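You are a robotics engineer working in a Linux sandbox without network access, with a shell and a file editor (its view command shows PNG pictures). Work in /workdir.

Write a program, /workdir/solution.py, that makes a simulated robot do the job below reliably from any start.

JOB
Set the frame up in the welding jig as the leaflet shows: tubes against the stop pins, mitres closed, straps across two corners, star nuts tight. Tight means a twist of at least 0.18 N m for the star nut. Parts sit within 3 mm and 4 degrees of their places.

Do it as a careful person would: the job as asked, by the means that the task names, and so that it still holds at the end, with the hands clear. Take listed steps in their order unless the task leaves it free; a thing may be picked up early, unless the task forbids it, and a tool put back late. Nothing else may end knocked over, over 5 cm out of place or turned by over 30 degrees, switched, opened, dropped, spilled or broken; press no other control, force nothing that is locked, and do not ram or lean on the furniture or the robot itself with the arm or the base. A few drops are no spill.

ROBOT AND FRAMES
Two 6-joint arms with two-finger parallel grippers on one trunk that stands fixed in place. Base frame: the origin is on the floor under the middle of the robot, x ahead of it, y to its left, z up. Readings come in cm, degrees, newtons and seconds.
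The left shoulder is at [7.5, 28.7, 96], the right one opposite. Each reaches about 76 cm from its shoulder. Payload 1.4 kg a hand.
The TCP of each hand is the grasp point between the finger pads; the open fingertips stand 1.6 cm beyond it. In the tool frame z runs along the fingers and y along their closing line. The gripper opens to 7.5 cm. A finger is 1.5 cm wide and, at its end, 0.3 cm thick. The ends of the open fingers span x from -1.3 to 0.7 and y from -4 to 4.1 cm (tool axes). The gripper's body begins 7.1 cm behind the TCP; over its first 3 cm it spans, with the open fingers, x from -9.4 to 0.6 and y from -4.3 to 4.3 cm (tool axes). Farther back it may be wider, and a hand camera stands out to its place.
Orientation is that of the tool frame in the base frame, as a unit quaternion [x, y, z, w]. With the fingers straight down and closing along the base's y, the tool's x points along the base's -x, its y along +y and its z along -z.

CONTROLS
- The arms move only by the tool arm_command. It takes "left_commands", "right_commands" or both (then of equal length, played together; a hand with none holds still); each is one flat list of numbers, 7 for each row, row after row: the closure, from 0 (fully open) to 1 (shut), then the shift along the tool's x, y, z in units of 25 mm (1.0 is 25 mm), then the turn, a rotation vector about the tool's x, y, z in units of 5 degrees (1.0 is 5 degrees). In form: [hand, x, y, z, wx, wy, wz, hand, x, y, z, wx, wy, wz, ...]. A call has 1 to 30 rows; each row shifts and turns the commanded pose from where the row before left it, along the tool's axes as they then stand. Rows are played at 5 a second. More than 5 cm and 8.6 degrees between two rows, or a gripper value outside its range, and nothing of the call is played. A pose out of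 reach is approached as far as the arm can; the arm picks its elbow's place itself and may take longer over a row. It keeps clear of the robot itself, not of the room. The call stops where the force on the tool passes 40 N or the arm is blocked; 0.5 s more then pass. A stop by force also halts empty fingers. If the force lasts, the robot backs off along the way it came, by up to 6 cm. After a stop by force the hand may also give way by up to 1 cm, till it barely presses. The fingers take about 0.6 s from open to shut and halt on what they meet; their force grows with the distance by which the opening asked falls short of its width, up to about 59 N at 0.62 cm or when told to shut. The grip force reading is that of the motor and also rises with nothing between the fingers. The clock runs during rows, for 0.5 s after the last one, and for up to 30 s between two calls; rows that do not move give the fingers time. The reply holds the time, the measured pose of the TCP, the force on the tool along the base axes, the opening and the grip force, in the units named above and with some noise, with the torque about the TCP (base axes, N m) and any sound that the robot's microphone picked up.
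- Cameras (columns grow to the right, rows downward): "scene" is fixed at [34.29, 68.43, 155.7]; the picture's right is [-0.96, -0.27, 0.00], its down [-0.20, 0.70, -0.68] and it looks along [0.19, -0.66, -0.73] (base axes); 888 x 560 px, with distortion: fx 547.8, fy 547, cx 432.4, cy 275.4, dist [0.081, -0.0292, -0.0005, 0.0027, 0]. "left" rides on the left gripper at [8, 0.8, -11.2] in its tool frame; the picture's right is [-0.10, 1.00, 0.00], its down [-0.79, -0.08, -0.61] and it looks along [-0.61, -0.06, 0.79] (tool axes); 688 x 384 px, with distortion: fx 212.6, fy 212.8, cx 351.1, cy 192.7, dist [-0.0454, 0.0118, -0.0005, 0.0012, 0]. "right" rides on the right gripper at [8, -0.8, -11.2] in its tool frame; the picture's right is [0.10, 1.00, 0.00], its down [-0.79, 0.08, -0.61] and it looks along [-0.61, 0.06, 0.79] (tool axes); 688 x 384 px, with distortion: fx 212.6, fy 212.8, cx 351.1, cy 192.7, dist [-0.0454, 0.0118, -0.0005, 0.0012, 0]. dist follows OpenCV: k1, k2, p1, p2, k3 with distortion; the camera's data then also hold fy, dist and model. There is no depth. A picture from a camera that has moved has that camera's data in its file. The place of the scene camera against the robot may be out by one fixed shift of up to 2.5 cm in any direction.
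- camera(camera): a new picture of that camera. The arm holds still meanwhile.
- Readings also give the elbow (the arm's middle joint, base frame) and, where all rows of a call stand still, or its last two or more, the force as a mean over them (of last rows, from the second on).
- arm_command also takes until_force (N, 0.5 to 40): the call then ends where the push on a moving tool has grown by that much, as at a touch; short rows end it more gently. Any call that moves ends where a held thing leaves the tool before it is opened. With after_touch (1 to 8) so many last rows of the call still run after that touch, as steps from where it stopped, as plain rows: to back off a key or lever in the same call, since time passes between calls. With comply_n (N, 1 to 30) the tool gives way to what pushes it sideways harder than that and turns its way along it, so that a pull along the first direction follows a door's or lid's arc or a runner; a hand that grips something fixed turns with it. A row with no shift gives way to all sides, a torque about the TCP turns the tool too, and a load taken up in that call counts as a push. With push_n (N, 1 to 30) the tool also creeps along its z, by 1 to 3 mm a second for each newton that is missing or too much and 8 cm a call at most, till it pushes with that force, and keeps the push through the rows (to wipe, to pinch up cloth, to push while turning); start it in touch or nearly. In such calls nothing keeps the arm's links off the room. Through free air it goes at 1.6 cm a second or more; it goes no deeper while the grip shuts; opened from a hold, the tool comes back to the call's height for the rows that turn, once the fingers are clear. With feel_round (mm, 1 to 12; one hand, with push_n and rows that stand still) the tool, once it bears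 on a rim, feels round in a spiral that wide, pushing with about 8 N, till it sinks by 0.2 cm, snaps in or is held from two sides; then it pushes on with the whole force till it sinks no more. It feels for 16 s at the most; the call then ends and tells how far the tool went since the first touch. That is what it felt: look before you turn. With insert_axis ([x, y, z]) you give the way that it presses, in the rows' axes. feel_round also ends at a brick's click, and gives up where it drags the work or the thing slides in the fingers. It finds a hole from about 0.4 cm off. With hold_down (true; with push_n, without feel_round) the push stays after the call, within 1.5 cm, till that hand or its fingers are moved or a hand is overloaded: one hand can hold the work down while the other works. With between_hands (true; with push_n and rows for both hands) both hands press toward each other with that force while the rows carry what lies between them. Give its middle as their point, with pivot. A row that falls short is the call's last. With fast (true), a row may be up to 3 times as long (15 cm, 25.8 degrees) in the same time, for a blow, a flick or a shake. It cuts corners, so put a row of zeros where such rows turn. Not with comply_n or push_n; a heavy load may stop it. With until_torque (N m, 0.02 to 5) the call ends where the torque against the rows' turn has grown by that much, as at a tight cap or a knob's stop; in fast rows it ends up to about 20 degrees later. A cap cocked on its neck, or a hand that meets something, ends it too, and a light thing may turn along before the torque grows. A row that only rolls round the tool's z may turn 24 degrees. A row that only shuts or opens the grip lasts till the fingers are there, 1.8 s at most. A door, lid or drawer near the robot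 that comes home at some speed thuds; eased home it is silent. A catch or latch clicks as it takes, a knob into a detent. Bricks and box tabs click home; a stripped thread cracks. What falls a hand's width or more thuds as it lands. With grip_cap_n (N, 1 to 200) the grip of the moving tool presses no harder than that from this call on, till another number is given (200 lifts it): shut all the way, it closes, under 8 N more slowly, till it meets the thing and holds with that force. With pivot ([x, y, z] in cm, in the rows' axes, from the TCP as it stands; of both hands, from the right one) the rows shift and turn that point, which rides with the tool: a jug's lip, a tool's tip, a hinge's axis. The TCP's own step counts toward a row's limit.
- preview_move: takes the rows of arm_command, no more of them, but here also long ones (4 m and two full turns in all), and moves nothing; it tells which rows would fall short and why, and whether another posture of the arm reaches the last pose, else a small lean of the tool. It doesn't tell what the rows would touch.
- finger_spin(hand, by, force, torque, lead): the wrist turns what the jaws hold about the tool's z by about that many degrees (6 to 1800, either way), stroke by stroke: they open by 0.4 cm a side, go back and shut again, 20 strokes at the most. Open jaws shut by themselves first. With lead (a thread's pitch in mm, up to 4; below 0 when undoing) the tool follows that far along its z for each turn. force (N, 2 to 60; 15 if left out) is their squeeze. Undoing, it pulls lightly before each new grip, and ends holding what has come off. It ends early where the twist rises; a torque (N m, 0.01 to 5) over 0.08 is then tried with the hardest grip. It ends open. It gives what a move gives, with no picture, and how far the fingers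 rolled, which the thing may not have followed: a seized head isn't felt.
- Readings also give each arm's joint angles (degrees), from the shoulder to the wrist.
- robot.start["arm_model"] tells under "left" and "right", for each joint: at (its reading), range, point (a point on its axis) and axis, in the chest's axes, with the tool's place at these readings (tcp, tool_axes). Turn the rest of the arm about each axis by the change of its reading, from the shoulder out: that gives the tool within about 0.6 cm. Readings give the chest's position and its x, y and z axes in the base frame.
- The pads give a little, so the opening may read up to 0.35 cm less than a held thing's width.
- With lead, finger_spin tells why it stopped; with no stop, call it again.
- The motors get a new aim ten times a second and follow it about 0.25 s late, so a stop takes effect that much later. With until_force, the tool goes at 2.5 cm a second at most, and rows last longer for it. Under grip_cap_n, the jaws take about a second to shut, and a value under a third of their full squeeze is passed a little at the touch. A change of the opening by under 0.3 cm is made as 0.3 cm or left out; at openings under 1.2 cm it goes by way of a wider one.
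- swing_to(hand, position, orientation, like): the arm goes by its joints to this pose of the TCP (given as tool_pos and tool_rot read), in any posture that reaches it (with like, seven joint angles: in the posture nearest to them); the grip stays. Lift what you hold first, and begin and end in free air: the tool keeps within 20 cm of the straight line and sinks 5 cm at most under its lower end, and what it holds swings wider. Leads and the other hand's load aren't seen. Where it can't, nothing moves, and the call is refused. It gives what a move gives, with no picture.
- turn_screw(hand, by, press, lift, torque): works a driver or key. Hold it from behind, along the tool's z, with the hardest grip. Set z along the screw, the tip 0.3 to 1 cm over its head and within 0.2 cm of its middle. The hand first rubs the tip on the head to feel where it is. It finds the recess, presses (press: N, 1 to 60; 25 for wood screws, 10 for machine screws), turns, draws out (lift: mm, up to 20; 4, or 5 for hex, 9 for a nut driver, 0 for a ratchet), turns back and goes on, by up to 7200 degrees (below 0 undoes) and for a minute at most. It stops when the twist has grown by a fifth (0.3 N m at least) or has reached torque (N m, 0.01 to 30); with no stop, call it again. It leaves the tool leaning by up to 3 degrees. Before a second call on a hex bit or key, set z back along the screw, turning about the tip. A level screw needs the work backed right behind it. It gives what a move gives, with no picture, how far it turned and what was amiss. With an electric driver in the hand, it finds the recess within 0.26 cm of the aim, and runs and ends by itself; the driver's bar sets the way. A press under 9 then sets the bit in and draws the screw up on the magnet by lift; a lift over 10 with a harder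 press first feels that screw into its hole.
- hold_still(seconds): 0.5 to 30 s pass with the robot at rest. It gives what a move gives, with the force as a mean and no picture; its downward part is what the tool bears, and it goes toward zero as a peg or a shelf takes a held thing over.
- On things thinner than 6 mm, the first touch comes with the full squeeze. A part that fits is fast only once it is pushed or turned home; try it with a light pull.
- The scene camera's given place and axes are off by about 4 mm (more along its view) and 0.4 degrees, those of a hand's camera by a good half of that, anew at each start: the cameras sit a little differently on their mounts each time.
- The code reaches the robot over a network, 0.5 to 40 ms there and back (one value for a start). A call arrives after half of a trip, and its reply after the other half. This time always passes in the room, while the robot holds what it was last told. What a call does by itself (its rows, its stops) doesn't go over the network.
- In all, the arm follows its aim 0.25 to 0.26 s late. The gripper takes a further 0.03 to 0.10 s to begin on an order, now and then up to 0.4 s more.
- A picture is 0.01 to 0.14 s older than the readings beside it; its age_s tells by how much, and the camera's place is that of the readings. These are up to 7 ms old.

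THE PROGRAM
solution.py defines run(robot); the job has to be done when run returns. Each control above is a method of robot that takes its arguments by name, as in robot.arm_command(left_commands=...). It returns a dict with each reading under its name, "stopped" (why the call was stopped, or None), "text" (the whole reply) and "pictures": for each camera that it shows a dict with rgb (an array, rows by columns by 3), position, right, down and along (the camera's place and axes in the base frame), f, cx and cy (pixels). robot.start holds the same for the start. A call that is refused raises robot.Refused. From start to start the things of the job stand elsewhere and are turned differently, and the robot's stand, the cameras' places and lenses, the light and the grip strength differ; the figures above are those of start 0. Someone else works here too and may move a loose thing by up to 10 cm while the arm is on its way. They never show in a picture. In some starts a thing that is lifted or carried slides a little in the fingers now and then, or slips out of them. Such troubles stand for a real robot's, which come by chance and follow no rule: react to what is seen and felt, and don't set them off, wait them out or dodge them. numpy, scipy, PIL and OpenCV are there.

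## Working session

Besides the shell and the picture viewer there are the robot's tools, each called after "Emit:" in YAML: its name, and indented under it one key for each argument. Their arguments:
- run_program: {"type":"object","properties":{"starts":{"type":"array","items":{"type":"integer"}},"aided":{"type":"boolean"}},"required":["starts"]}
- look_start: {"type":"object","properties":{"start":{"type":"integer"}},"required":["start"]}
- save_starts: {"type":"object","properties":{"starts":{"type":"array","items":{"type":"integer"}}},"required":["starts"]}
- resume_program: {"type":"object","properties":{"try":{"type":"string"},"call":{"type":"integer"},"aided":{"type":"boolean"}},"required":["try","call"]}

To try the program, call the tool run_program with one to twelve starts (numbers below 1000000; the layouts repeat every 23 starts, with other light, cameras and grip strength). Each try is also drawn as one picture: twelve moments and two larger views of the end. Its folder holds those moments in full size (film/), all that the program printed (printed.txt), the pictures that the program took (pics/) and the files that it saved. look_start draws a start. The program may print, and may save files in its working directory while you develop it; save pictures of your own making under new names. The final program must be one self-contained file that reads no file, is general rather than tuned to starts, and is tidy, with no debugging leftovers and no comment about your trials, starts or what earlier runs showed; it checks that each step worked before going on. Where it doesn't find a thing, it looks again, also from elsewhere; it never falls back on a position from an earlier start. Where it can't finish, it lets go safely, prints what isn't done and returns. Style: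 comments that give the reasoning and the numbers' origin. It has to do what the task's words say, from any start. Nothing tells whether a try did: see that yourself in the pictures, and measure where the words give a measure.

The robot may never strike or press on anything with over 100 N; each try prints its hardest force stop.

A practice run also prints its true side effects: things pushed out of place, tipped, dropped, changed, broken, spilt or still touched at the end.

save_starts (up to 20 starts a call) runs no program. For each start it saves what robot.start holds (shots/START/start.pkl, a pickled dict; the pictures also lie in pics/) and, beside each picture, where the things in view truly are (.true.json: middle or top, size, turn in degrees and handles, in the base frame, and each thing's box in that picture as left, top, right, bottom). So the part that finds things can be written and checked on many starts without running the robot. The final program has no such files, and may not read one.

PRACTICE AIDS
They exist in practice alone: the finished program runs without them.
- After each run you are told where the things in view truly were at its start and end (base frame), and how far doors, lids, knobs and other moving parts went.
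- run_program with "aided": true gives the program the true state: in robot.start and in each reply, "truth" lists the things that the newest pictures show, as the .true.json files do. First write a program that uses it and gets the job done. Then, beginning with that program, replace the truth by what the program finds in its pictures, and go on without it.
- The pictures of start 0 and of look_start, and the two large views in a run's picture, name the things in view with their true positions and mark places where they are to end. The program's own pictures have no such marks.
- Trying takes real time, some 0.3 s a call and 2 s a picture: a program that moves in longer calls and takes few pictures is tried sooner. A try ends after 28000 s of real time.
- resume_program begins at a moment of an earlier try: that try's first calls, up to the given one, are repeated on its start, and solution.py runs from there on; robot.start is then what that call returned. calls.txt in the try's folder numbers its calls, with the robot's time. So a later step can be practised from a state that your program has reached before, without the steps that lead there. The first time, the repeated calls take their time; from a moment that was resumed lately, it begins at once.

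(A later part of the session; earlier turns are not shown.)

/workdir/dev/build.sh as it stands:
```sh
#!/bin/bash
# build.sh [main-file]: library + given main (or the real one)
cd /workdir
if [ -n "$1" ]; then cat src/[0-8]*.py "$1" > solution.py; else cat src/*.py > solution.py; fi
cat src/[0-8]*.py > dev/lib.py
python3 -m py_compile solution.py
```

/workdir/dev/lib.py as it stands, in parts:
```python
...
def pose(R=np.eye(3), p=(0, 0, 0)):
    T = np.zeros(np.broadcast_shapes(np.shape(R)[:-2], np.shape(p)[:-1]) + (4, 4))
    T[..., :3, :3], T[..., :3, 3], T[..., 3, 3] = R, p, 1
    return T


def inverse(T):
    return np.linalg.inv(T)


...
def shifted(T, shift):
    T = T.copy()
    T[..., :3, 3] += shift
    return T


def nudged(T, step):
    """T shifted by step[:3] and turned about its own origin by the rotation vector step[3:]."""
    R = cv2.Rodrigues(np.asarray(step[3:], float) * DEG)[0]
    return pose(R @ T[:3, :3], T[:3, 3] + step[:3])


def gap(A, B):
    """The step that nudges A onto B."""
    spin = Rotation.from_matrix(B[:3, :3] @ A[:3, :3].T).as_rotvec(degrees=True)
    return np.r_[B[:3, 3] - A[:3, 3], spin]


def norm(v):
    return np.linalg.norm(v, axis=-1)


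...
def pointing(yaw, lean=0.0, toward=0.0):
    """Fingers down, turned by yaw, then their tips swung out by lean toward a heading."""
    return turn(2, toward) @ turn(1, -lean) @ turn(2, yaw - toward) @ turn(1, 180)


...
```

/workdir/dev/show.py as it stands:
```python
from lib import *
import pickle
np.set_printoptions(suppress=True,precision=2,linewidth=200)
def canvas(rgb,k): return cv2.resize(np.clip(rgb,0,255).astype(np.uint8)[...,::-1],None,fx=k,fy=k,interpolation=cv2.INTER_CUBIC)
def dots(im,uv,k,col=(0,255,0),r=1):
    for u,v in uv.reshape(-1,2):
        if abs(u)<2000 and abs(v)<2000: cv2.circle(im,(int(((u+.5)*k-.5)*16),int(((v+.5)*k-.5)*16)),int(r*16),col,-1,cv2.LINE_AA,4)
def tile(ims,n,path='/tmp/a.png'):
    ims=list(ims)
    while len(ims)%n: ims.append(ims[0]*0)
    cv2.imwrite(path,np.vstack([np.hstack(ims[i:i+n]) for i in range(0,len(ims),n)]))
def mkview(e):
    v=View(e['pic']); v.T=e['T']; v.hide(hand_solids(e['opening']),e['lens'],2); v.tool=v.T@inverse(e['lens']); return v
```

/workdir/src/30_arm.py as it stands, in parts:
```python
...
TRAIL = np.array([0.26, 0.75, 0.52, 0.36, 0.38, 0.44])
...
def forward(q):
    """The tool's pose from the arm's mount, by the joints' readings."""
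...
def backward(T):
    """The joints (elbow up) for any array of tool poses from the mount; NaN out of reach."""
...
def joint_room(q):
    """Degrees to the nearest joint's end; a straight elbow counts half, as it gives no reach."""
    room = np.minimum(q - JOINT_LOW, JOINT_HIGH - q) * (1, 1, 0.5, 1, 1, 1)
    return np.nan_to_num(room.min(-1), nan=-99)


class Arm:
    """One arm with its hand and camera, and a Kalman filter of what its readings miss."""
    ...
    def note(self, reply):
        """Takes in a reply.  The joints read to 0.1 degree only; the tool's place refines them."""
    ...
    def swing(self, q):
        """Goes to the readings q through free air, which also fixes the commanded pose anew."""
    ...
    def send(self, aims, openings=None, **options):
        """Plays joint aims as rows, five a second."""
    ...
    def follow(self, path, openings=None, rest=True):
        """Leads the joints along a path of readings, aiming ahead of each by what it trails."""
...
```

```bash
cd /workdir/dev; python3 - <<'E'
from show import *
import glob
log=pickle.load(open(sorted(glob.glob('../runs/*/log.pkl'))[-1],'rb'))
p=None
for tag,aim,q,f,t in log:
    if tag=='go': q0=aim; print('q0',q0); p=q
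    if tag in('hold','long'): p=q; continue
    F=lambda v:' '.join(f'{x:5.2f}' for x in v)
    print(f'{tag:5s}',F(gap(forward(q0),forward(aim))[:3]),'| err',F(gap(forward(q),forward(aim))),'| moved',F(gap(forward(p),forward(q))[:3]),'| lag',F((aim-q)[1:4]),f); p=q
E
```

```text
q0 [-20.68  43.79  66.91  69.27   0.01 -20.7 ]
go     0.00  0.00  0.00 | err  0.05 -0.06  0.03  0.48 -0.07  0.08 | moved  0.00  0.00  0.00 | lag  0.29 -0.58  0.39 [1.5, -0.5, 0.3]
ramp  -0.12  0.12 -0.13 | err -0.07 -0.03 -0.09  0.43  0.42  0.10 | moved  0.01  0.08  0.00 | lag  0.49 -0.57  0.62 [2.8, -0.6, -0.3]
ramp  -0.23  0.25 -0.27 | err -0.08 -0.01 -0.22  0.33  0.58  0.01 | moved -0.09  0.10 -0.02 | lag  0.63 -0.48  0.51 [2.3, -0.8, 0.4]
ramp  -0.35  0.38 -0.42 | err -0.12  0.14 -0.36  0.36  0.86  0.03 | moved -0.09 -0.02 -0.01 | lag  0.75 -0.31  0.50 [0.6, 0.0, 0.6]
ramp  -0.48  0.50 -0.54 | err -0.07  0.14 -0.44  0.23  0.80 -0.06 | moved -0.18  0.13 -0.04 | lag  0.80 -0.22  0.24 [-2.8, 0.6, -0.1]
ramp  -0.59  0.63 -0.69 | err  0.01  0.16 -0.39 -0.04  0.61 -0.08 | moved -0.19  0.10 -0.20 | lag  0.69 -0.17  0.05 [-0.9, 0.1, -0.3]
ramp  -0.72  0.75 -0.81 | err -0.19  0.23 -0.53  0.01  1.19 -0.09 | moved  0.07  0.06  0.02 | lag  0.81  0.05  0.26 [1.6, -1.5, 0.9]
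ramp  -0.85  0.88 -0.95 | err -0.06  0.18 -0.35 -0.17  0.60 -0.18 | moved -0.26  0.18 -0.32 | lag  0.43  0.19 -0.10 [-0.5, 1.5, 0.4]
ramp  -0.96  1.00 -1.07 | err -0.10  0.21 -0.31 -0.17  0.78 -0.30 | moved -0.07  0.09 -0.15 | lag  0.51  0.01  0.17 [-1.7, -0.2, 0.0]
ramp  -1.09  1.10 -1.21 | err -0.14  0.21 -0.42 -0.13  1.03  0.05 | moved -0.09  0.10 -0.03 | lag  0.70 -0.02  0.24 [-1.6, 1.0, -0.4]
ramp  -0.95  1.00 -1.07 | err -0.00  0.09 -0.28 -0.13  0.52  0.09 | moved  0.00  0.02 -0.00 | lag  0.54 -0.17  0.08 [-0.8, -0.2, -0.2]
ramp  -0.85  0.88 -0.96 | err  0.10  0.02 -0.16 -0.12  0.14  0.06 | moved  0.00 -0.06 -0.00 | lag  0.40 -0.29 -0.01 [-1.1, 0.0, 0.3]
ramp  -0.71  0.75 -0.81 | err  0.16  0.01 -0.10 -0.14 -0.15  0.20 | moved  0.08 -0.11  0.08 | lag  0.20 -0.16 -0.23 [0.1, -0.3, 0.6]
ramp  -0.61  0.63 -0.69 | err  0.14 -0.10 -0.01  0.07 -0.34  0.11 | moved  0.13 -0.01  0.03 | lag  0.09 -0.21 -0.17 [-0.7, 0.2, 0.3]
ramp  -0.48  0.50 -0.55 | err -0.14 -0.08 -0.13  0.15  0.07 -0.13 | moved  0.41 -0.14  0.27 | lag -0.09  0.46 -0.25 [2.5, -0.7, 0.3]
ramp  -0.35  0.37 -0.40 | err -0.10 -0.06  0.05  0.24 -0.07  0.13 | moved  0.09 -0.15 -0.03 | lag -0.22  0.26 -0.03 [1.0, -0.7, 0.9]
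ramp  -0.24  0.25 -0.28 | err  0.06 -0.15  0.14  0.20 -0.65  0.10 | moved -0.06 -0.04  0.03 | lag -0.40  0.25 -0.39 [-0.5, 1.0, -0.9]
ramp  -0.12  0.12 -0.13 | err  0.14 -0.22  0.31  0.08 -0.88  0.23 | moved  0.05 -0.06 -0.02 | lag -0.50 -0.02 -0.29 [-1.7, 0.5, -1.2]
ramp   0.01 -0.00  0.02 | err  0.17 -0.30  0.46  0.11 -1.14  0.24 | moved  0.09 -0.04  0.00 | lag -0.64 -0.16 -0.23 [1.2, 0.3, 0.3]
ramp   0.11 -0.13  0.14 | err  0.22 -0.31  0.58 -0.00 -1.32  0.34 | moved  0.05 -0.11  0.01 | lag -0.79 -0.20 -0.25 [-0.4, 0.1, -0.7]
ramp   0.23 -0.25  0.29 | err  0.33 -0.35  0.71 -0.16 -1.62  0.10 | moved  0.02 -0.09  0.02 | lag -0.89 -0.35 -0.33 [2.6, -1.0, -0.8]
ramp   0.36 -0.37  0.44 | err  0.19 -0.25  0.64  0.14 -1.18  0.15 | moved  0.26 -0.23  0.22 | lag -0.71 -0.43  0.09 [0.8, 0.3, 0.3]
ramp   0.48 -0.50  0.60 | err  0.34 -0.26  0.71  0.13 -1.61  0.21 | moved -0.02 -0.11  0.08 | lag -0.82 -0.47 -0.17 [-0.9, 0.0, -1.3]
ramp   0.57 -0.62  0.75 | err  0.29 -0.22  0.81 -0.11 -1.46  0.28 | moved  0.15 -0.16  0.05 | lag -0.94 -0.46  0.01 [-0.3, -0.1, -0.2]
ramp   0.69 -0.75  0.88 | err  0.21 -0.20  0.80 -0.21 -1.31 -0.09 | moved  0.19 -0.14  0.15 | lag -0.99 -0.30 -0.01 [1.8, -0.8, -0.5]
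ramp   0.81 -0.87  1.04 | err  0.35 -0.25  0.94 -0.32 -1.75 -0.03 | moved -0.02 -0.08  0.01 | lag -1.16 -0.39 -0.19 [-1.1, 1.4, -1.1]
ramp   0.69 -0.75  0.88 | err  0.10 -0.12  0.79 -0.20 -0.98  0.01 | moved  0.13 -0.01 -0.00 | lag -0.98 -0.24  0.24 [-1.4, 0.5, -1.9]
ramp   0.58 -0.62  0.75 | err -0.06  0.03  0.63 -0.01 -0.43 -0.01 | moved  0.04 -0.02  0.03 | lag -0.82 -0.07  0.49 [3.6, -0.7, -0.1]
ramp   0.46 -0.50  0.59 | err -0.04  0.02  0.50 -0.21 -0.32 -0.08 | moved -0.13  0.14 -0.03 | lag -0.70  0.03  0.30 [1.9, 0.4, -0.6]
ramp   0.36 -0.38  0.44 | err -0.14  0.10  0.34 -0.21  0.09 -0.15 | moved -0.00  0.04  0.01 | lag -0.52  0.14  0.39 [2.9, -0.6, -0.6]
ramp   0.24 -0.25  0.29 | err -0.20  0.16  0.14 -0.16  0.35 -0.22 | moved -0.06  0.07  0.04 | lag -0.36  0.35  0.28 [1.6, -1.0, 0.1]
ramp   0.12 -0.13  0.16 | err -0.30  0.22  0.02 -0.17  0.78 -0.19 | moved -0.02  0.06 -0.00 | lag -0.19  0.42  0.43 [1.2, -0.4, 0.4]
ramp  -0.01 -0.00  0.01 | err -0.18  0.31 -0.01 -0.20  0.63 -0.18 | moved -0.25  0.04 -0.13 | lag -0.12  0.34  0.30 [1.8, -1.4, 1.9]
jump  -0.21  0.37 -0.14 | err -0.17  0.41 -0.03  0.23  0.44 -0.21 | moved -0.21  0.27 -0.12 | lag -0.22  0.54  0.17 [-0.4, 0.8, 1.1]
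jump   1.09  0.80 -0.49 | err  0.29  0.13 -0.40  0.09 -0.14  0.07 | moved  0.84  0.70  0.01 | lag  0.62 -0.19 -0.54 [-1.3, -0.8, -0.8]
jump   0.23 -1.75  0.55 | err  0.21 -0.14  0.49 -0.36 -0.93 -0.11 | moved -0.85 -2.28  0.14 | lag -0.63 -0.16 -0.20 [1.6, -0.3, -0.5]
jump  -0.44  0.72 -0.57 | err -0.08  0.45 -0.33  0.47  0.80  0.04 | moved -0.39  1.90 -0.28 | lag  0.54 -0.00  0.38 [0.6, -1.8, 0.2]
jump   0.98  0.50  0.16 | err  0.32  0.18  0.17 -0.35 -0.73  0.27 | moved  1.03  0.04  0.23 | lag -0.36  0.11 -0.56 [-2.2, 1.2, -0.3]
jump  -0.43 -0.64  0.25 | err -0.40 -0.11  0.19 -0.16  0.23 -0.55 | moved -0.73 -0.84  0.06 | lag -0.73  0.88  0.01 [-2.0, 1.3, -0.6]
jump  -0.96  0.40 -0.08 | err -0.48  0.32 -0.09  0.57  0.53 -0.28 | moved -0.42  0.61 -0.06 | lag -0.66  1.47 -0.11 [2.1, -1.2, 1.8]
jump   0.14  0.70 -0.60 | err -0.15  0.20 -0.52 -0.23  0.77 -0.06 | moved  0.81  0.41 -0.08 | lag  0.36  0.70 -0.41 [1.3, -0.7, 0.7]
jump   0.61  1.21 -1.12 | err  0.05  0.37 -0.64  0.50  0.21  0.49 | moved  0.22  0.32 -0.37 | lag  0.42  0.79 -0.84 [0.4, 0.1, 0.0]
jump  -0.76 -0.37 -0.39 | err -0.31  0.07  0.12  0.29  0.16  0.01 | moved -0.99 -1.30 -0.03 | lag -0.60  0.81  0.05 [-1.5, 0.9, -0.6]
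jump  -0.57 -0.22  0.14 | err  0.02  0.27  0.59 -0.68 -0.89  0.17 | moved -0.08  0.01  0.02 | lag -1.65  1.32 -0.75 [3.1, -2.6, -0.3]
jump   0.83  0.97 -1.30 | err  0.14  0.19 -0.47  0.12  0.50 -0.04 | moved  1.29  1.21 -0.45 | lag  0.94 -0.49  0.05 [-1.6, 0.3, 0.4]
q0 [-10.97  42.74  71.04  36.24  -0.47  -0.86]
go     0.00  0.00  0.00 | err  0.32 -0.15  0.42 -0.21 -0.41 -0.06 | moved  0.00  0.00  0.00 | lag  0.25 -1.24  0.55 [0.0, -0.3, 0.0]
ramp  -0.12  0.15 -0.25 | err  0.22 -0.05  0.00 -0.19 -0.09 -0.18 | moved -0.02  0.07  0.14 | lag  0.44 -0.73  0.17 [0.7, -0.9, -0.2]
ramp  -0.25  0.27 -0.49 | err  0.16  0.05 -0.19 -0.22  0.14 -0.24 | moved -0.08  0.02 -0.03 | lag  0.56 -0.54  0.07 [-0.3, -0.2, 0.0]
ramp  -0.39  0.40 -0.72 | err  0.03  0.19 -0.38 -0.02  0.51 -0.05 | moved -0.01 -0.01 -0.04 | lag  0.65 -0.40  0.25 [-2.1, 0.0, 0.3]
ramp  -0.53  0.52 -0.95 | err -0.10  0.15 -0.60  0.11  0.85 -0.24 | moved -0.01  0.17 -0.01 | lag  0.79 -0.24  0.30 [-0.9, 0.6, 1.0]
ramp  -0.66  0.67 -1.20 | err -0.22  0.19 -0.83  0.09  1.25 -0.28 | moved -0.00  0.11 -0.02 | lag  0.97 -0.14  0.41 [0.4, -1.0, 0.0]
ramp  -0.80  0.80 -1.43 | err -0.27  0.30 -0.98  0.23  1.41 -0.14 | moved -0.09  0.02 -0.08 | lag  1.06  0.02  0.35 [0.4, -0.5, 0.6]
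ramp  -0.94  0.93 -1.65 | err -0.39  0.31 -0.97  0.21  1.62 -0.29 | moved -0.02  0.12 -0.24 | lag  0.96  0.11  0.57 [1.3, -0.2, 0.3]
ramp  -1.09  1.05 -1.88 | err -0.37  0.28 -1.01  0.28  1.46 -0.03 | moved -0.17  0.16 -0.18 | lag  0.93  0.31  0.25 [-0.4, -0.3, 0.1]
ramp  -1.23  1.18 -2.12 | err -0.34  0.32 -0.89  0.20  1.35 -0.23 | moved -0.16  0.08 -0.37 | lag  0.82  0.26  0.29 [-2.0, -0.4, -0.2]
ramp  -1.09  1.05 -1.88 | err -0.16  0.14 -0.57  0.08  0.77 -0.15 | moved -0.04  0.05 -0.07 | lag  0.58  0.11  0.08 [0.8, -0.2, 0.2]
ramp  -0.94  0.93 -1.65 | err -0.08  0.04 -0.40  0.20  0.49 -0.08 | moved  0.07 -0.02  0.05 | lag  0.49 -0.06  0.10 [1.9, -0.6, 0.1]
ramp  -0.79  0.80 -1.43 | err  0.07 -0.02 -0.17  0.12  0.05 -0.08 | moved -0.01 -0.07 -0.01 | lag  0.34 -0.22 -0.05 [1.2, -0.6, 0.0]
ramp  -0.66  0.67 -1.18 | err  0.23 -0.03  0.07  0.00 -0.41  0.12 | moved -0.02 -0.11  0.01 | lag  0.16 -0.32 -0.24 [-0.6, 0.4, 0.2]
ramp  -0.52  0.52 -0.95 | err  0.11 -0.18 -0.08  0.10 -0.38  0.21 | moved  0.26  0.00  0.38 | lag  0.05  0.21 -0.62 [2.2, -0.8, 0.6]
ramp  -0.38  0.40 -0.72 | err  0.12 -0.24  0.00  0.05 -0.51 -0.03 | moved  0.13 -0.07  0.15 | lag -0.06  0.26 -0.68 [2.0, 0.6, 0.8]
ramp  -0.25  0.27 -0.47 | err  0.17 -0.19  0.21 -0.11 -0.69  0.09 | moved  0.08 -0.18  0.04 | lag -0.27  0.20 -0.63 [0.1, -0.8, 0.8]
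ramp  -0.12  0.15 -0.24 | err  0.21 -0.22  0.41 -0.04 -0.88  0.22 | moved  0.09 -0.09  0.03 | lag -0.40  0.03 -0.50 [-0.8, 0.4, 0.6]
ramp   0.02 -0.00 -0.01 | err  0.29 -0.24  0.54  0.02 -1.18  0.01 | moved  0.05 -0.13  0.11 | lag -0.50 -0.00 -0.65 [-0.9, 0.6, -0.4]
ramp   0.14 -0.12  0.24 | err  0.20 -0.21  0.65  0.06 -1.08  0.17 | moved  0.21 -0.16  0.14 | lag -0.69  0.04 -0.40 [-2.1, 0.6, -0.6]
ramp   0.27 -0.27  0.48 | err  0.18 -0.18  0.72  0.02 -1.10 -0.04 | moved  0.15 -0.18  0.17 | lag -0.80  0.09 -0.36 [-0.3, 0.5, -0.7]
ramp   0.38 -0.40  0.74 | err  0.27 -0.16  0.92 -0.00 -1.41  0.13 | moved  0.03 -0.14  0.05 | lag -0.96 -0.00 -0.42 [0.0, 0.9, -0.3]
ramp   0.51 -0.55  0.97 | err  0.10 -0.22  0.91 -0.09 -1.11  0.20 | moved  0.29 -0.09  0.25 | lag -1.06  0.11 -0.15 [2.1, -0.8, 0.7]
ramp   0.64 -0.67  1.21 | err  0.26 -0.22  1.15 -0.20 -1.54 -0.04 | moved -0.03 -0.12 -0.00 | lag -1.20 -0.04 -0.31 [1.2, -0.2, -0.5]
ramp   0.75 -0.82  1.47 | err -0.08 -0.18  0.85  0.05 -0.79  0.12 | moved  0.45 -0.19  0.56 | lag -1.16  0.32  0.09 [2.1, -0.7, 0.4]
ramp   0.87 -0.94  1.71 | err  0.15 -0.26  1.14 -0.07 -1.48  0.25 | moved -0.11 -0.05 -0.05 | lag -1.31  0.17 -0.31 [-1.1, 0.4, -0.4]
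ramp   0.75 -0.82  1.47 | err -0.10 -0.15  0.84  0.08 -0.71  0.14 | moved  0.13  0.02  0.06 | lag -1.15  0.30  0.18 [2.8, 0.1, 0.1]
ramp   0.63 -0.67  1.23 | err -0.17 -0.04  0.63 -0.01 -0.37  0.15 | moved -0.05  0.04 -0.03 | lag -0.99  0.38  0.25 [1.8, -1.7, 0.1]
ramp   0.51 -0.55  0.97 | err -0.13 -0.03  0.50 -0.02 -0.26  0.00 | moved -0.14  0.11 -0.13 | lag -0.77  0.27  0.24 [0.9, -0.3, -0.3]
ramp   0.39 -0.40  0.73 | err -0.18 -0.04  0.39  0.09 -0.04 -0.19 | moved -0.08  0.15 -0.14 | lag -0.61  0.15  0.44 [-1.0, 0.1, -0.5]
ramp   0.26 -0.27  0.50 | err -0.13  0.07  0.23  0.04 -0.01 -0.20 | moved -0.17  0.02 -0.07 | lag -0.46  0.27  0.18 [-0.7, -0.9, -0.4]
ramp   0.13 -0.12  0.23 | err -0.26  0.19 -0.03  0.25  0.39 -0.05 | moved -0.01  0.03 -0.01 | lag -0.31  0.46  0.29 [2.3, -0.2, 1.2]
ramp  -0.00  0.00 -0.01 | err  0.02  0.18  0.30 -0.03 -0.06 -0.18 | moved -0.41  0.14 -0.56 | lag -0.24 -0.25  0.42 [-1.1, -0.3, -0.5]
jump  -0.04  1.23 -0.33 | err  0.12  0.13  0.61  0.20 -0.81  0.10 | moved -0.14  1.27 -0.63 | lag -0.77  0.17 -0.16 [1.5, -0.8, -0.8]
jump  -0.14  0.10 -1.80 | err  0.16 -0.55 -0.56 -0.01  0.60 -0.21 | moved -0.13 -0.46 -0.29 | lag  1.50 -1.49  0.58 [-1.4, 1.2, 0.8]
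jump  -1.03 -0.62 -1.05 | err  0.01 -0.18  0.27  0.59  0.17 -0.49 | moved -0.75 -1.08 -0.10 | lag  0.26 -1.16  1.18 [-1.1, 1.0, -0.9]
jump   0.23 -0.30 -1.05 | err  0.43  0.07 -0.18 -0.29  0.01  0.41 | moved  0.86  0.05  0.45 | lag  1.09 -1.47  0.34 [-2.4, -0.1, -0.8]
jump   1.26 -0.14  1.52 | err  0.23 -0.02  0.77 -0.52 -1.19  0.31 | moved  1.22  0.22  1.61 | lag -0.92  0.27 -0.62 [0.4, -0.7, -1.2]
jump   0.25  0.05  0.64 | err -0.13 -0.05  0.65  0.11 -0.57  0.45 | moved -0.66  0.23 -0.76 | lag -1.07  0.53  0.02 [1.4, -0.8, 0.3]
jump  -0.25 -2.03 -0.03 | err  0.06 -0.47  0.11 -0.21 -0.02  0.05 | moved -0.64 -1.64 -0.12 | lag  0.31 -0.76  0.39 [-3.3, 2.3, -1.5]
jump  -0.77  0.64 -0.24 | err -0.07  0.11  0.54 -0.12 -0.26  0.07 | moved -0.45  2.17 -0.85 | lag -0.75  0.11  0.35 [-1.1, 0.3, -0.4]
jump   0.55  0.62 -0.59 | err  0.18  0.05 -0.44  0.04  0.04  0.73 | moved  1.06 -0.06  0.61 | lag  0.69 -0.20 -0.44 [-3.8, 0.5, 0.2]
jump   0.44 -1.10  0.26 | err  0.14 -0.43  0.18  0.61 -0.54 -0.37 | moved -0.09 -1.23  0.21 | lag  0.11 -0.46 -0.06 [-2.2, 1.5, -0.4]
jump  -0.61  0.12 -1.31 | err -0.20  0.36 -0.37  0.07  0.73  0.02 | moved -0.73  0.49 -1.06 | lag  0.23  0.23  0.28 [-2.7, 0.0, -0.1]
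jump  -0.99 -2.09 -1.34 | err -0.43 -0.46 -0.40  0.32  0.70 -0.27 | moved -0.17 -1.56 -0.02 | lag  0.12  0.49  0.15 [0.8, 0.1, -0.7]
```

```bash
cd /workdir; cat > dev/e7.py <<'E'


import pickle
def go(a,q1):
    q0=a.q
    s=np.linspace(0,1,41); P=[forward(q0+(q1-q0)*t) for t in s]
    g=np.array([gap(A,B) for A,B in zip(P,P[1:])])
    n=int(np.ceil(max(norm(g[:,:3]).max()*40/3.2,norm(g[:,3:]).max()*40/6.4,1)))+1
    s=np.arange(1,n+1)/n; s=0.5*s+0.5*s*s*(3-2*s)
    a.follow([q0+(q1-q0)*t for t in s])
def run(robot):
    a=Arm(robot,'left'); log=[]; rng=np.random.default_rng(0)
    a.swing(np.array([45,5,92,75,0,0.]))
    def rec(tag):
        log.append((tag,backward(a.aim),a.q.copy(),a.reply['left_contact_force'],a.reply['clock']))
    def raw(rows):
        for r in rows: a.aim=a.aim@nudged(pose(),np.array(r)*(2.5,2.5,2.5,5,5,5))
        a.note(robot.arm_command(left_commands=np.ravel([[0,*r] for r in rows]).tolist()))
    q0=backward(inverse(a.mount)@pose(pointing(0,0,0),(46,14,90)))
    go(a,q0); rec('go')
    for k in range(14): raw([[0,0,0.01,0,0,0],[0,0,-0.01,0,0,0]]*5); rec('wig')
    for k in range(16): raw([[0,0,0.02,0,0,0]]*4); rec('slow')
    for k in range(14): raw([[0,0,-0.2,0,0,0]]); rec('up5')
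    for k in range(14): raw([[0,0,0.2,0,0,0]]); rec('dn5')
    for k in range(14): raw([[0.01,0,0,0,0,0]]*8); rec('xslow')
    for k in range(8): raw([[0,0,-1,0,0,0]]); rec('up25'); raw([[0,0,1,0,0,0]]); rec('dn25')
    for k in range(8): raw([[0,0,-.1,0,0,0]]*10); rec('upS'); raw([[0,0,.1,0,0,0]]*10); rec('dnS')
    pickle.dump(log,open('log.pkl','wb'))
E
dev/build.sh dev/e7.py
cat > dev/b2.py <<'E'
from show import *
import glob
log=pickle.load(open(sorted(glob.glob('../runs/*/log.pkl'))[-1],'rb'))
F=lambda v:' '.join(f'{x:5.2f}' for x in v)
for tag,aim,q,f,t in log:
    if tag=='go': p=q
    print(f'{tag:5s}','err',F(gap(forward(q),forward(aim))[:3]),'| lag',F(aim-q),'| moved',F((q-p)[:5])); p=q
E
```

```text
(no output)
```

Emit:
run_program:
  starts: [0]
  aided: true

```text
start 0: the program ran to its end; ended at 165 s after 106 calls; force stops 0; side effects: none; picture: runs/011_start0/film.png
truly, at the start (base frame, cm): red stop pin middle [66.7, -14.1, 76.2], turned -127.0 degrees; red stop pin middle [57.0, -28.5, 76.7], turned -88.0 degrees; red stop pin middle [57.2, -33.7, 76.7], turned -88.0 degrees; red stop pin middle [57.3, -38.9, 76.7], turned -88.0 degrees; long mitred tube middle [65.0, 29.0, 75.0], turned -100.0 degrees; long mitred tube middle [56.6, 32.1, 75.0], turned -87.0 degrees; short mitred tube middle [47.5, 34.6, 75.0], turned 63.0 degrees; short mitred tube middle [37.7, 22.4, 75.0], turned -64.0 degrees; corner strap middle [41.4, -21.3, 74.5], turned 174.0 degrees; corner strap middle [49.4, -19.0, 74.5], turned -93.0 degrees; star nut middle [37.6, -34.6, 75.0], turned 10.0 degrees; star nut middle [49.3, -28.7, 75.0], turned 119.0 degrees
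truly, at the end (base frame, cm): red stop pin middle [57.2, -33.7, 76.7], turned -88.0 degrees; red stop pin middle [57.3, -38.9, 76.7], turned -88.0 degrees; long mitred tube middle [65.0, 29.0, 75.0], turned -100.0 degrees; long mitred tube middle [56.6, 32.1, 75.0], turned -87.0 degrees; short mitred tube middle [47.5, 34.6, 75.0], turned 63.0 degrees; short mitred tube middle [37.7, 22.4, 75.0], turned -64.0 degrees; corner strap middle [41.4, -21.3, 74.5], turned 174.0 degrees; corner strap middle [49.4, -19.0, 74.5], turned -93.0 degrees; star nut middle [37.6, -34.6, 75.0], turned 10.0 degrees; star nut middle [49.3, -28.7, 75.0], turned 119.0 degrees; welding jig leaflet middle [84.2, 6.4, 87.3], turned -98.0 degrees
```

```bash
cd /workdir/dev; python3 b2.py
```

```text
go    err  0.12 -0.22  0.02 | lag -0.28  0.40 -0.81  0.23 -0.20 -0.19 | moved  0.00  0.00  0.00  0.00  0.00
wig   err  0.07 -0.13 -0.10 | lag -0.18  0.40 -0.51  0.13 -0.19 -0.19 | moved -0.09 -0.00 -0.30  0.10 -0.00
wig   err -0.15 -0.05 -0.33 | lag -0.19  0.23  0.41 -0.15 -0.19 -0.19 | moved  0.00  0.18 -0.93  0.28  0.00
wig   err -0.11 -0.03 -0.33 | lag -0.13  0.21  0.42 -0.23 -0.18 -0.19 | moved -0.06  0.02 -0.00  0.08 -0.02
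wig   err -0.10 -0.03 -0.32 | lag -0.13  0.20  0.41 -0.24 -0.18 -0.19 | moved -0.00  0.01  0.01  0.01  0.00
wig   err -0.08 -0.03 -0.32 | lag -0.13  0.22  0.39 -0.28 -0.18 -0.10 | moved  0.01 -0.02  0.02  0.04 -0.00
wig   err -0.07 -0.04 -0.31 | lag -0.14  0.21  0.37 -0.29 -0.17 -0.10 | moved  0.01  0.01  0.01  0.01 -0.00
wig   err -0.06 -0.04 -0.30 | lag -0.13  0.20  0.36 -0.30 -0.17 -0.10 | moved -0.00  0.01  0.01  0.01  0.00
wig   err -0.02 -0.03 -0.26 | lag -0.11  0.19  0.26 -0.29 -0.18 -0.09 | moved -0.02  0.01  0.10 -0.01  0.01
wig   err  0.05 -0.06 -0.12 | lag -0.11  0.16 -0.03 -0.16 -0.18 -0.09 | moved -0.00  0.03  0.29 -0.13 -0.00
wig   err  0.05 -0.11 -0.13 | lag -0.18  0.20 -0.10 -0.15 -0.20 -0.19 | moved  0.07 -0.04  0.07 -0.01  0.02
wig   err  0.05 -0.04 -0.14 | lag -0.09  0.18 -0.02 -0.16 -0.19 -0.09 | moved -0.08  0.02 -0.08  0.01 -0.01
wig   err  0.06 -0.08 -0.12 | lag -0.14  0.20 -0.10 -0.15 -0.17 -0.09 | moved  0.04 -0.01  0.08 -0.01 -0.02
wig   err  0.05 -0.02 -0.08 | lag -0.07  0.17 -0.13 -0.06 -0.20 -0.09 | moved -0.07  0.03  0.02 -0.09  0.02
wig   err  0.07 -0.09 -0.09 | lag -0.14  0.17 -0.12 -0.15 -0.17 -0.10 | moved  0.07 -0.00 -0.00  0.10 -0.03
slow  err  0.04 -0.03 -0.27 | lag -0.08  0.12  0.39 -0.54 -0.20 -0.09 | moved -0.06  0.03 -0.03 -0.09  0.02
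slow  err -0.03 -0.03 -0.43 | lag -0.11  0.08  0.86 -0.80 -0.18 -0.09 | moved  0.03  0.02  0.01 -0.20 -0.01
slow  err  0.10 -0.06 -0.09 | lag -0.09  0.03  0.09 -0.37 -0.19 -0.09 | moved -0.02  0.04  1.23 -0.89  0.01
slow  err  0.04 -0.05 -0.13 | lag -0.10  0.05  0.17 -0.32 -0.19 -0.09 | moved  0.01 -0.02  0.38 -0.51 -0.00
slow  err  0.01 -0.01 -0.25 | lag -0.08  0.02  0.52 -0.55 -0.20 -0.09 | moved -0.02  0.03  0.10 -0.22  0.01
slow  err -0.02 -0.04 -0.26 | lag -0.12 -0.01  0.60 -0.59 -0.18 -0.09 | moved  0.04  0.04  0.36 -0.40 -0.01
slow  err  0.05 -0.03 -0.13 | lag -0.08 -0.03  0.31 -0.44 -0.19 -0.09 | moved -0.03  0.04  0.72 -0.60  0.01
slow  err -0.06  0.02 -0.30 | lag -0.05  0.04  0.63 -0.51 -0.17 -0.10 | moved -0.03 -0.05  0.10 -0.36 -0.03
slow  err -0.09 -0.01 -0.30 | lag -0.11 -0.01  0.71 -0.54 -0.18 -0.09 | moved  0.05  0.07  0.33 -0.41  0.02
slow  err -0.09 -0.01 -0.42 | lag -0.11  0.03  0.92 -0.78 -0.18 -0.09 | moved  0.00 -0.01  0.20 -0.20  0.00
slow  err  0.03 -0.06 -0.31 | lag -0.13  0.08  0.53 -0.70 -0.18 -0.10 | moved  0.02 -0.02  0.78 -0.51 -0.01
slow  err  0.03 -0.08 -0.11 | lag -0.15  0.04  0.15 -0.31 -0.17 -0.10 | moved  0.02  0.07  0.77 -0.81 -0.01
slow  err -0.09 -0.11 -0.34 | lag -0.24  0.16  0.49 -0.47 -0.17 -0.10 | moved  0.09 -0.08  0.05 -0.26  0.00
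slow  err -0.10  0.00 -0.47 | lag -0.10  0.12  0.88 -0.77 -0.19 -0.09 | moved -0.13  0.09 -0.02 -0.12  0.01
slow  err -0.13  0.06 -0.48 | lag -0.05  0.15  0.87 -0.66 -0.17 -0.10 | moved -0.06  0.02  0.38 -0.53 -0.02
slow  err -0.10  0.05 -0.54 | lag -0.04  0.20  0.91 -0.79 -0.17 -0.10 | moved -0.00  0.00  0.32 -0.28  0.00
up5   err -0.03 -0.01 -0.18 | lag -0.08  0.07  0.28 -0.26 -0.16 -0.10 | moved  0.03  0.00 -0.29  0.51 -0.01
up5   err  0.05 -0.01  0.02 | lag -0.05  0.01 -0.08 -0.03 -0.17 -0.10 | moved -0.03 -0.04 -0.59  0.83  0.01
up5   err -0.03  0.04 -0.13 | lag -0.03 -0.01  0.31 -0.22 -0.18 -0.10 | moved -0.02 -0.06 -1.40  1.27  0.01
up5   err -0.04  0.02 -0.12 | lag -0.05 -0.01  0.30 -0.20 -0.17 -0.10 | moved  0.03 -0.04 -1.05  1.07 -0.01
up5   err  0.06  0.00  0.10 | lag -0.03  0.03 -0.30  0.17 -0.17 -0.10 | moved -0.02 -0.04 -0.52  0.76  0.00
up5   err  0.09 -0.01  0.07 | lag -0.04  0.07 -0.32  0.08 -0.17 -0.09 | moved  0.00 -0.02 -1.16  1.24  0.00
up5   err -0.10  0.05 -0.27 | lag -0.04  0.13  0.43 -0.16 -0.17 -0.10 | moved  0.01 -0.01 -1.98  1.42 -0.00
up5   err -0.06 -0.01 -0.29 | lag -0.10  0.33  0.12 -0.04 -0.19 -0.09 | moved  0.06 -0.10 -1.00  1.10  0.02
up5   err -0.10  0.01 -0.38 | lag -0.10  0.23  0.52 -0.28 -0.19 -0.09 | moved -0.01  0.24 -1.79  1.48  0.00
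up5   err -0.03  0.04 -0.07 | lag -0.03  0.35 -0.43  0.42 -0.18 -0.09 | moved -0.07  0.07 -0.52  0.60 -0.01
up5   err  0.10 -0.05 -0.10 | lag -0.08  0.58 -0.81  0.35 -0.19 -0.09 | moved  0.06  0.01 -1.19  1.40  0.02
up5   err  0.05 -0.10 -0.24 | lag -0.15  0.72 -0.71  0.30 -0.17 -0.10 | moved  0.07  0.16 -1.79  1.44 -0.03
up5   err -0.23  0.08 -0.20 | lag -0.05  0.86 -0.94  1.25 -0.17 -0.10 | moved -0.10  0.23 -1.58  0.50 -0.00
up5   err -0.86  0.33 -0.12 | lag -0.04  0.85 -0.88  2.81 -0.18 -0.09 | moved -0.02  0.46 -2.04 -0.03  0.01
dn5   err -0.33  0.09  0.09 | lag -0.10  0.27 -0.55  1.23 -0.19 -0.09 | moved  0.07  0.13  1.65  0.04  0.01
dn5   err -0.10  0.00  0.10 | lag -0.10 -0.20  0.12  0.15 -0.19 -0.09 | moved  0.00  0.10  1.15 -0.37  0.00
dn5   err  0.03 -0.10  0.48 | lag -0.18 -0.49 -0.33  0.21 -0.20 -0.09 | moved  0.07 -0.01  2.13 -1.45  0.01
dn5   err  0.08 -0.06  0.49 | lag -0.11 -0.78  0.13 -0.21 -0.18 -0.09 | moved -0.07  0.05  1.12 -0.91 -0.01
dn5   err  0.16 -0.07  0.68 | lag -0.08 -0.62 -0.59  0.27 -0.20 -0.09 | moved -0.03 -0.34  2.20 -1.77  0.01
dn5   err  0.05 -0.04  0.63 | lag -0.10 -0.76 -0.20  0.22 -0.19 -0.09 | moved  0.02 -0.01  1.00 -1.20 -0.01
dn5   err  0.02  0.01  0.53 | lag -0.04 -0.95  0.35 -0.14 -0.17 -0.09 | moved -0.06  0.10  0.76 -0.85 -0.02
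dn5   err  0.12 -0.00  0.57 | lag -0.01 -0.73 -0.14  0.06 -0.18 -0.09 | moved -0.03 -0.28  1.73 -1.38  0.01
dn5   err  0.11 -0.04  0.51 | lag -0.05 -0.75  0.03 -0.10 -0.17 -0.10 | moved  0.04 -0.00  1.00 -0.99 -0.02
dn5   err  0.11 -0.01  0.44 | lag -0.03 -0.80  0.29 -0.31 -0.18 -0.09 | moved -0.02  0.06  0.86 -0.92  0.01
dn5   err  0.10  0.06  0.40 | lag  0.06 -0.69  0.20 -0.15 -0.17 -0.10 | moved -0.09 -0.07  1.15 -1.26 -0.00
dn5   err  0.15  0.03  0.41 | lag  0.05 -0.73  0.23 -0.29 -0.17 -0.10 | moved  0.02  0.11  0.98 -0.94 -0.01
dn5   err  0.08 -0.02  0.35 | lag -0.05 -0.68  0.31 -0.27 -0.17 -0.10 | moved  0.10  0.05  0.88 -1.08  0.00
dn5   err  0.05 -0.00  0.23 | lag -0.04 -0.54  0.37 -0.31 -0.17 -0.10 | moved -0.01 -0.01  0.86 -1.00  0.00
xslow err  0.13 -0.06  0.60 | lag -0.08 -0.87  0.03 -0.02 -0.19 -0.17 | moved -0.04 -0.24  1.35 -0.73  0.02
xslow err  0.02 -0.05  0.57 | lag -0.11 -1.14  0.58 -0.29 -0.17 -0.16 | moved -0.05 -0.28  0.44 -0.17 -0.02
xslow err -0.08 -0.08  0.55 | lag -0.18 -1.25  0.85 -0.34 -0.18 -0.35 | moved -0.01 -0.43  0.70 -0.38  0.01
xslow err -0.13 -0.10  0.61 | lag -0.23 -1.46  1.06 -0.41 -0.19 -0.33 | moved -0.03 -0.33  0.74 -0.35  0.01
xslow err -0.17 -0.16  0.52 | lag -0.31 -1.51  1.34 -0.66 -0.19 -0.41 | moved -0.00 -0.47  0.66 -0.15 -0.00
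xslow err -0.13 -0.21  0.54 | lag -0.35 -1.38  1.05 -0.54 -0.17 -0.50 | moved -0.05 -0.66  1.21 -0.52 -0.02
xslow err -0.32 -0.17  0.55 | lag -0.39 -1.78  1.75 -0.73 -0.19 -0.49 | moved -0.04 -0.11  0.20 -0.20  0.02
xslow err -0.32 -0.20  0.54 | lag -0.42 -1.77  1.72 -0.73 -0.17 -0.58 | moved -0.06 -0.52  0.91 -0.37 -0.02
xslow err -0.36 -0.24  0.56 | lag -0.49 -1.92  1.92 -0.85 -0.18 -0.66 | moved -0.02 -0.35  0.68 -0.26  0.01
xslow err -0.23 -0.21  0.56 | lag -0.40 -1.62  1.40 -0.64 -0.17 -0.55 | moved -0.17 -0.78  1.37 -0.57 -0.01
xslow err -0.35 -0.22  0.49 | lag -0.47 -1.83  1.92 -0.92 -0.18 -0.64 | moved -0.02 -0.28  0.33 -0.08  0.01
xslow err -0.40 -0.20  0.59 | lag -0.47 -2.09  2.10 -0.93 -0.18 -0.63 | moved -0.09 -0.22  0.65 -0.35 -0.00
xslow err -0.46 -0.20  0.55 | lag -0.49 -2.08  2.19 -0.90 -0.17 -0.73 | moved -0.08 -0.48  0.73 -0.38 -0.01
xslow err -0.56 -0.17  0.55 | lag -0.51 -2.37  2.68 -1.14 -0.19 -0.71 | moved -0.07 -0.18  0.32 -0.09  0.03
up25  err -0.25  0.01  0.99 | lag -0.16 -2.36  1.56 -0.44 -0.17 -0.31 | moved -0.35 -0.94 -3.04  4.39 -0.02
dn25  err -0.75  0.22 -0.18 | lag -0.13 -1.53  3.11 -1.23 -0.19 -0.31 | moved -0.03  0.10  2.60 -4.29  0.01
up25  err -0.34  0.05  0.71 | lag -0.15 -2.26  2.07 -0.82 -0.18 -0.31 | moved  0.03 -0.20 -3.12  4.67 -0.01
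dn25  err -0.84  0.19 -0.26 | lag -0.22 -1.52  3.29 -1.27 -0.19 -0.31 | moved  0.07  0.18  2.94 -4.64  0.01
up25  err -0.13 -0.03  1.07 | lag -0.15 -2.26  1.16 -0.34 -0.18 -0.31 | moved -0.07 -0.19 -2.03  4.16 -0.01
dn25  err -0.43  0.05  0.23 | lag -0.18 -1.48  1.96 -0.76 -0.16 -0.32 | moved  0.03  0.15  3.36 -4.67 -0.01
up25  err -0.15 -0.05  1.02 | lag -0.18 -2.08  1.00 -0.19 -0.16 -0.32 | moved  0.00 -0.33 -3.20  4.52 -0.00
dn25  err -0.64  0.10  0.01 | lag -0.24 -1.33  2.32 -0.72 -0.18 -0.31 | moved  0.06  0.18  2.84 -4.55  0.02
up25  err -0.30 -0.17  0.95 | lag -0.42 -2.11  1.24 -0.22 -0.19 -0.31 | moved  0.18 -0.15 -3.08  4.59  0.01
dn25  err -0.84  0.18 -0.40 | lag -0.23 -1.26  3.18 -1.25 -0.18 -0.31 | moved -0.19  0.08  2.22 -4.06 -0.00
up25  err -0.30 -0.05  0.68 | lag -0.26 -2.10  1.85 -0.81 -0.17 -0.31 | moved  0.03 -0.08 -2.83  4.65 -0.01
dn25  err -0.93  0.13 -0.48 | lag -0.34 -1.26  3.39 -1.34 -0.18 -0.31 | moved  0.08  0.08  2.63 -4.56  0.01
up25  err -0.30  0.02  0.61 | lag -0.16 -2.05  1.95 -0.85 -0.17 -0.32 | moved -0.17 -0.13 -2.73  4.59 -0.01
dn25  err -0.88  0.18 -0.54 | lag -0.25 -1.32  3.62 -1.64 -0.18 -0.32 | moved  0.08  0.19  2.49 -4.30  0.01
up25  err -0.52  0.13  0.26 | lag -0.14 -2.06  2.84 -1.26 -0.18 -0.31 | moved -0.11 -0.19 -3.38  4.71  0.00
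dn25  err -0.88  0.28 -0.69 | lag -0.12 -1.24  3.83 -1.81 -0.19 -0.31 | moved -0.02  0.11  3.18 -4.53  0.01
upS   err -0.31 -0.12  0.89 | lag -0.35 -2.02  1.26 -0.19 -0.17 -0.31 | moved  0.23 -0.14 -1.59  3.47 -0.01
dnS   err -0.67  0.11 -0.22 | lag -0.24 -1.18  2.59 -1.02 -0.18 -0.31 | moved -0.11  0.08  2.83 -4.26  0.00
upS   err -0.29 -0.05  0.81 | lag -0.26 -1.98  1.36 -0.32 -0.17 -0.31 | moved  0.02 -0.12 -2.93  4.38 -0.01
dnS   err -0.56  0.15 -0.17 | lag -0.13 -1.15  2.40 -1.04 -0.18 -0.31 | moved -0.12  0.09  3.12 -4.37  0.01
upS   err -0.33 -0.09  0.79 | lag -0.33 -1.94  1.34 -0.27 -0.18 -0.31 | moved  0.20 -0.13 -3.10  4.32  0.00
dnS   err -0.68  0.03 -0.28 | lag -0.35 -1.12  2.62 -1.13 -0.18 -0.32 | moved  0.02  0.11  2.88 -4.22 -0.01
upS   err -0.34 -0.04  0.70 | lag -0.26 -1.92  1.54 -0.42 -0.17 -0.31 | moved -0.08 -0.12 -3.08  4.37 -0.01
dnS   err -0.51  0.06 -0.08 | lag -0.22 -1.14  2.14 -0.91 -0.19 -0.31 | moved -0.04  0.14  3.56 -4.60  0.02
upS   err -0.37 -0.07  0.68 | lag -0.31 -1.88  1.52 -0.36 -0.15 -0.32 | moved  0.09 -0.18 -3.55  4.54 -0.04
dnS   err -0.55  0.01 -0.19 | lag -0.32 -1.05  2.28 -1.06 -0.19 -0.31 | moved  0.00  0.09  3.41 -4.39  0.04
upS   err -0.42 -0.11  0.67 | lag -0.39 -1.82  1.47 -0.25 -0.16 -0.32 | moved  0.07 -0.15 -3.36  4.27 -0.03
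dnS   err -0.61  0.05 -0.28 | lag -0.28 -1.06  2.50 -1.14 -0.17 -0.32 | moved -0.11  0.16  3.14 -4.20  0.00
upS   err -0.42 -0.00  0.58 | lag -0.25 -1.86  1.75 -0.45 -0.17 -0.31 | moved -0.02 -0.12 -3.42  4.40  0.01
dnS   err -0.39 -0.00  0.05 | lag -0.24 -1.07  1.70 -0.73 -0.18 -0.31 | moved -0.01  0.14  4.22 -4.81  0.00
upS   err -0.36 -0.02  0.65 | lag -0.22 -1.84  1.54 -0.37 -0.09 -0.31 | moved -0.02 -0.15 -4.00  4.73 -0.09
dnS   err -0.66  0.09 -0.35 | lag -0.21 -1.06  2.69 -1.23 -0.09 -0.31 | moved -0.01  0.15  3.01 -4.23  0.00
```

```bash
cd /workdir; cat > dev/e8.py <<'E'


import pickle
def fol(a,path,g=0.5):
    a.follow(path); miss=path[-1]-a.q
    a.aim=forward(backward(a.aim)-g*miss)
def go(a,q1):
    q0=a.q
    s=np.linspace(0,1,41); P=[forward(q0+(q1-q0)*t) for t in s]
    g=np.array([gap(A,B) for A,B in zip(P,P[1:])])
    n=int(np.ceil(max(norm(g[:,:3]).max()*40/3.2,norm(g[:,3:]).max()*40/6.4,1)))+1
    s=np.arange(1,n+1)/n; s=0.5*s+0.5*s*s*(3-2*s)
    fol(a,[q0+(q1-q0)*t for t in s])
def run(robot):
    a=Arm(robot,'left'); rng=np.random.default_rng(0)
    a.swing(np.array([45,5,92,75,0,0.]))
    F=lambda v:' '.join(f'{x:5.2f}' for x in v)
    res={}
    for k in range(18):
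        lean=(0,15,35)[k//3%3]
        while True:
            T=inverse(a.mount)@pose(pointing(rng.uniform(-60,30),lean,-15),(rng.uniform(40,50)+lean*.3,rng.uniform(0,25),84))
            if joint_room(backward(T))>4 and joint_room(backward(shifted(T,(0,0,5))))>4: break
        go(a,backward(shifted(T,(0,0,5)))); e0=gap(forward(a.q),shifted(T,(0,0,5)))
        go(a,backward(T)); E=[e0,gap(forward(a.q),T)]
        mode=k%3
        for i in range(5):
            e=gap(forward(a.q),T)
            if mode==0: fol(a,[backward(T)])
            if mode==1: a.send([backward(nudged(a.aim,0.7*e))])
            if mode==2:
                q=backward(nudged(a.aim,0.6*e)); s=np.sign(backward(T)-a.q)
                a.send([q+0.6*s*TRAIL,q])
            E.append(gap(forward(a.q),T))
        res.setdefault(mode,[]).append(E)
    for m,E in res.items():
        E=np.array(E); print('mode',m)
        print(' xy',F(np.sqrt((E[...,:2]**2).sum(-1).mean(0))),'z',F(np.sqrt((E[...,2]**2).mean(0))),'rot',F(np.sqrt((E[...,3:]**2).sum(-1).mean(0))))
        for e in E: print('   ',F(norm(e[:,:2])),'|',F(e[:,2]))
E
dev/build.sh dev/e8.py
```

```text
(no output)
```

Emit:
run_program:
  starts: [0]
  aided: true

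```text
start 0: the program ran to its end; ended at 159 s after 127 calls; force stops 0; side effects: none; picture: runs/012_start0/film.png
truly, at the start (base frame, cm): red stop pin middle [66.7, -14.1, 76.2], turned -127.0 degrees; red stop pin middle [57.0, -28.5, 76.7], turned -88.0 degrees; red stop pin middle [57.2, -33.7, 76.7], turned -88.0 degrees; red stop pin middle [57.3, -38.9, 76.7], turned -88.0 degrees; long mitred tube middle [65.0, 29.0, 75.0], turned -100.0 degrees; long mitred tube middle [56.6, 32.1, 75.0], turned -87.0 degrees; short mitred tube middle [47.5, 34.6, 75.0], turned 63.0 degrees; short mitred tube middle [37.7, 22.4, 75.0], turned -64.0 degrees; corner strap middle [41.4, -21.3, 74.5], turned 174.0 degrees; corner strap middle [49.4, -19.0, 74.5], turned -93.0 degrees; star nut middle [37.6, -34.6, 75.0], turned 10.0 degrees; star nut middle [49.3, -28.7, 75.0], turned 119.0 degrees
truly, at the end (base frame, cm): red stop pin middle [66.7, -14.1, 76.2], turned -127.0 degrees; red stop pin middle [57.0, -28.5, 76.7], turned -88.0 degrees; red stop pin middle [57.2, -33.7, 76.7], turned -88.0 degrees; red stop pin middle [57.3, -38.9, 76.7], turned -88.0 degrees; long mitred tube middle [65.0, 29.0, 75.0], turned -100.0 degrees; long mitred tube middle [56.6, 32.1, 75.0], turned -87.0 degrees; short mitred tube middle [47.5, 34.6, 75.0], turned 63.0 degrees; short mitred tube middle [37.7, 22.4, 75.0], turned -64.0 degrees; corner strap middle [41.4, -21.3, 74.5], turned 174.0 degrees; corner strap middle [49.4, -19.0, 74.5], turned -93.0 degrees; star nut middle [37.6, -34.6, 75.0], turned 10.0 degrees; star nut middle [49.3, -28.7, 75.0], turned 119.0 degrees; welding jig leaflet middle [84.2, 6.4, 87.3], turned -98.0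 degrees
mode 0
 xy  0.13  0.18  0.17  0.11  0.13  0.11  0.10 z  0.16  0.15  0.14  0.13  0.11  0.10  0.07 rot  0.35  0.32  0.34  0.27  0.25  0.24  0.24
     0.15  0.24  0.15  0.03  0.04  0.03  0.11 |  0.05 -0.08 -0.10 -0.07  0.09 -0.04  0.10
     0.14  0.10  0.08  0.05  0.16  0.20  0.09 | -0.26  0.01 -0.17 -0.04 -0.05 -0.04  0.04
     0.21  0.32  0.22  0.06  0.15  0.11  0.03 |  0.23 -0.22 -0.09  0.21  0.23  0.11 -0.04
     0.02  0.14  0.24  0.08  0.12  0.12  0.20 | -0.06  0.21 -0.20  0.13 -0.07  0.21  0.10
     0.09  0.01  0.09  0.17  0.19  0.06  0.03 |  0.11 -0.12 -0.08  0.01  0.01  0.01  0.05
     0.03  0.09  0.18  0.16  0.06  0.01  0.04 |  0.12 -0.16 -0.16  0.17  0.02 -0.01 -0.00
mode 1
 xy  0.15  0.19  0.10  0.09  0.11  0.14  0.13 z  0.34  0.26  0.22  0.22  0.20  0.11  0.19 rot  0.46  0.50  0.27  0.31  0.22  0.27  0.34
     0.18  0.34  0.03  0.05  0.06  0.11  0.03 |  0.09  0.33  0.09  0.08  0.07  0.05  0.13
     0.11  0.15  0.07  0.10  0.05  0.12  0.21 |  0.60 -0.07  0.30  0.32  0.30  0.17 -0.41
     0.12  0.25  0.03  0.14  0.12  0.09  0.06 | -0.37 -0.28 -0.25 -0.29 -0.29 -0.14 -0.07
     0.20  0.04  0.17  0.07  0.20  0.25  0.12 |  0.20 -0.27 -0.26 -0.15 -0.11 -0.12 -0.07
     0.13  0.04  0.06  0.03  0.03  0.08  0.10 | -0.11 -0.17 -0.01  0.08  0.09  0.10  0.10
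     0.12  0.15  0.14  0.10  0.08  0.09  0.17 |  0.38 -0.31 -0.27 -0.27 -0.18  0.02 -0.04
mode 2
 xy  0.19  0.19  0.15  0.10  0.17  0.15  0.14 z  0.33  0.33  0.27  0.24  0.22  0.20  0.10 rot  0.45  0.32  0.40  0.24  0.29  0.28  0.26
     0.26  0.12  0.05  0.10  0.01  0.09  0.12 |  0.23 -0.29 -0.28 -0.15 -0.08 -0.07  0.02
     0.11  0.25  0.20  0.04  0.05  0.09  0.06 |  0.37 -0.46 -0.40 -0.10 -0.09  0.07 -0.02
     0.26  0.25  0.16  0.14  0.25  0.25  0.12 |  0.14 -0.09 -0.07  0.43  0.41  0.36  0.16
     0.09  0.07  0.08  0.05  0.12  0.01  0.12 |  0.29 -0.44 -0.38 -0.11 -0.04  0.11  0.12
     0.03  0.05  0.04  0.09  0.22  0.15  0.24 |  0.48 -0.07 -0.08 -0.23 -0.21  0.19  0.16
     0.25  0.26  0.26  0.14  0.19  0.18  0.09 |  0.35 -0.41 -0.19  0.22  0.23  0.21 -0.04
```

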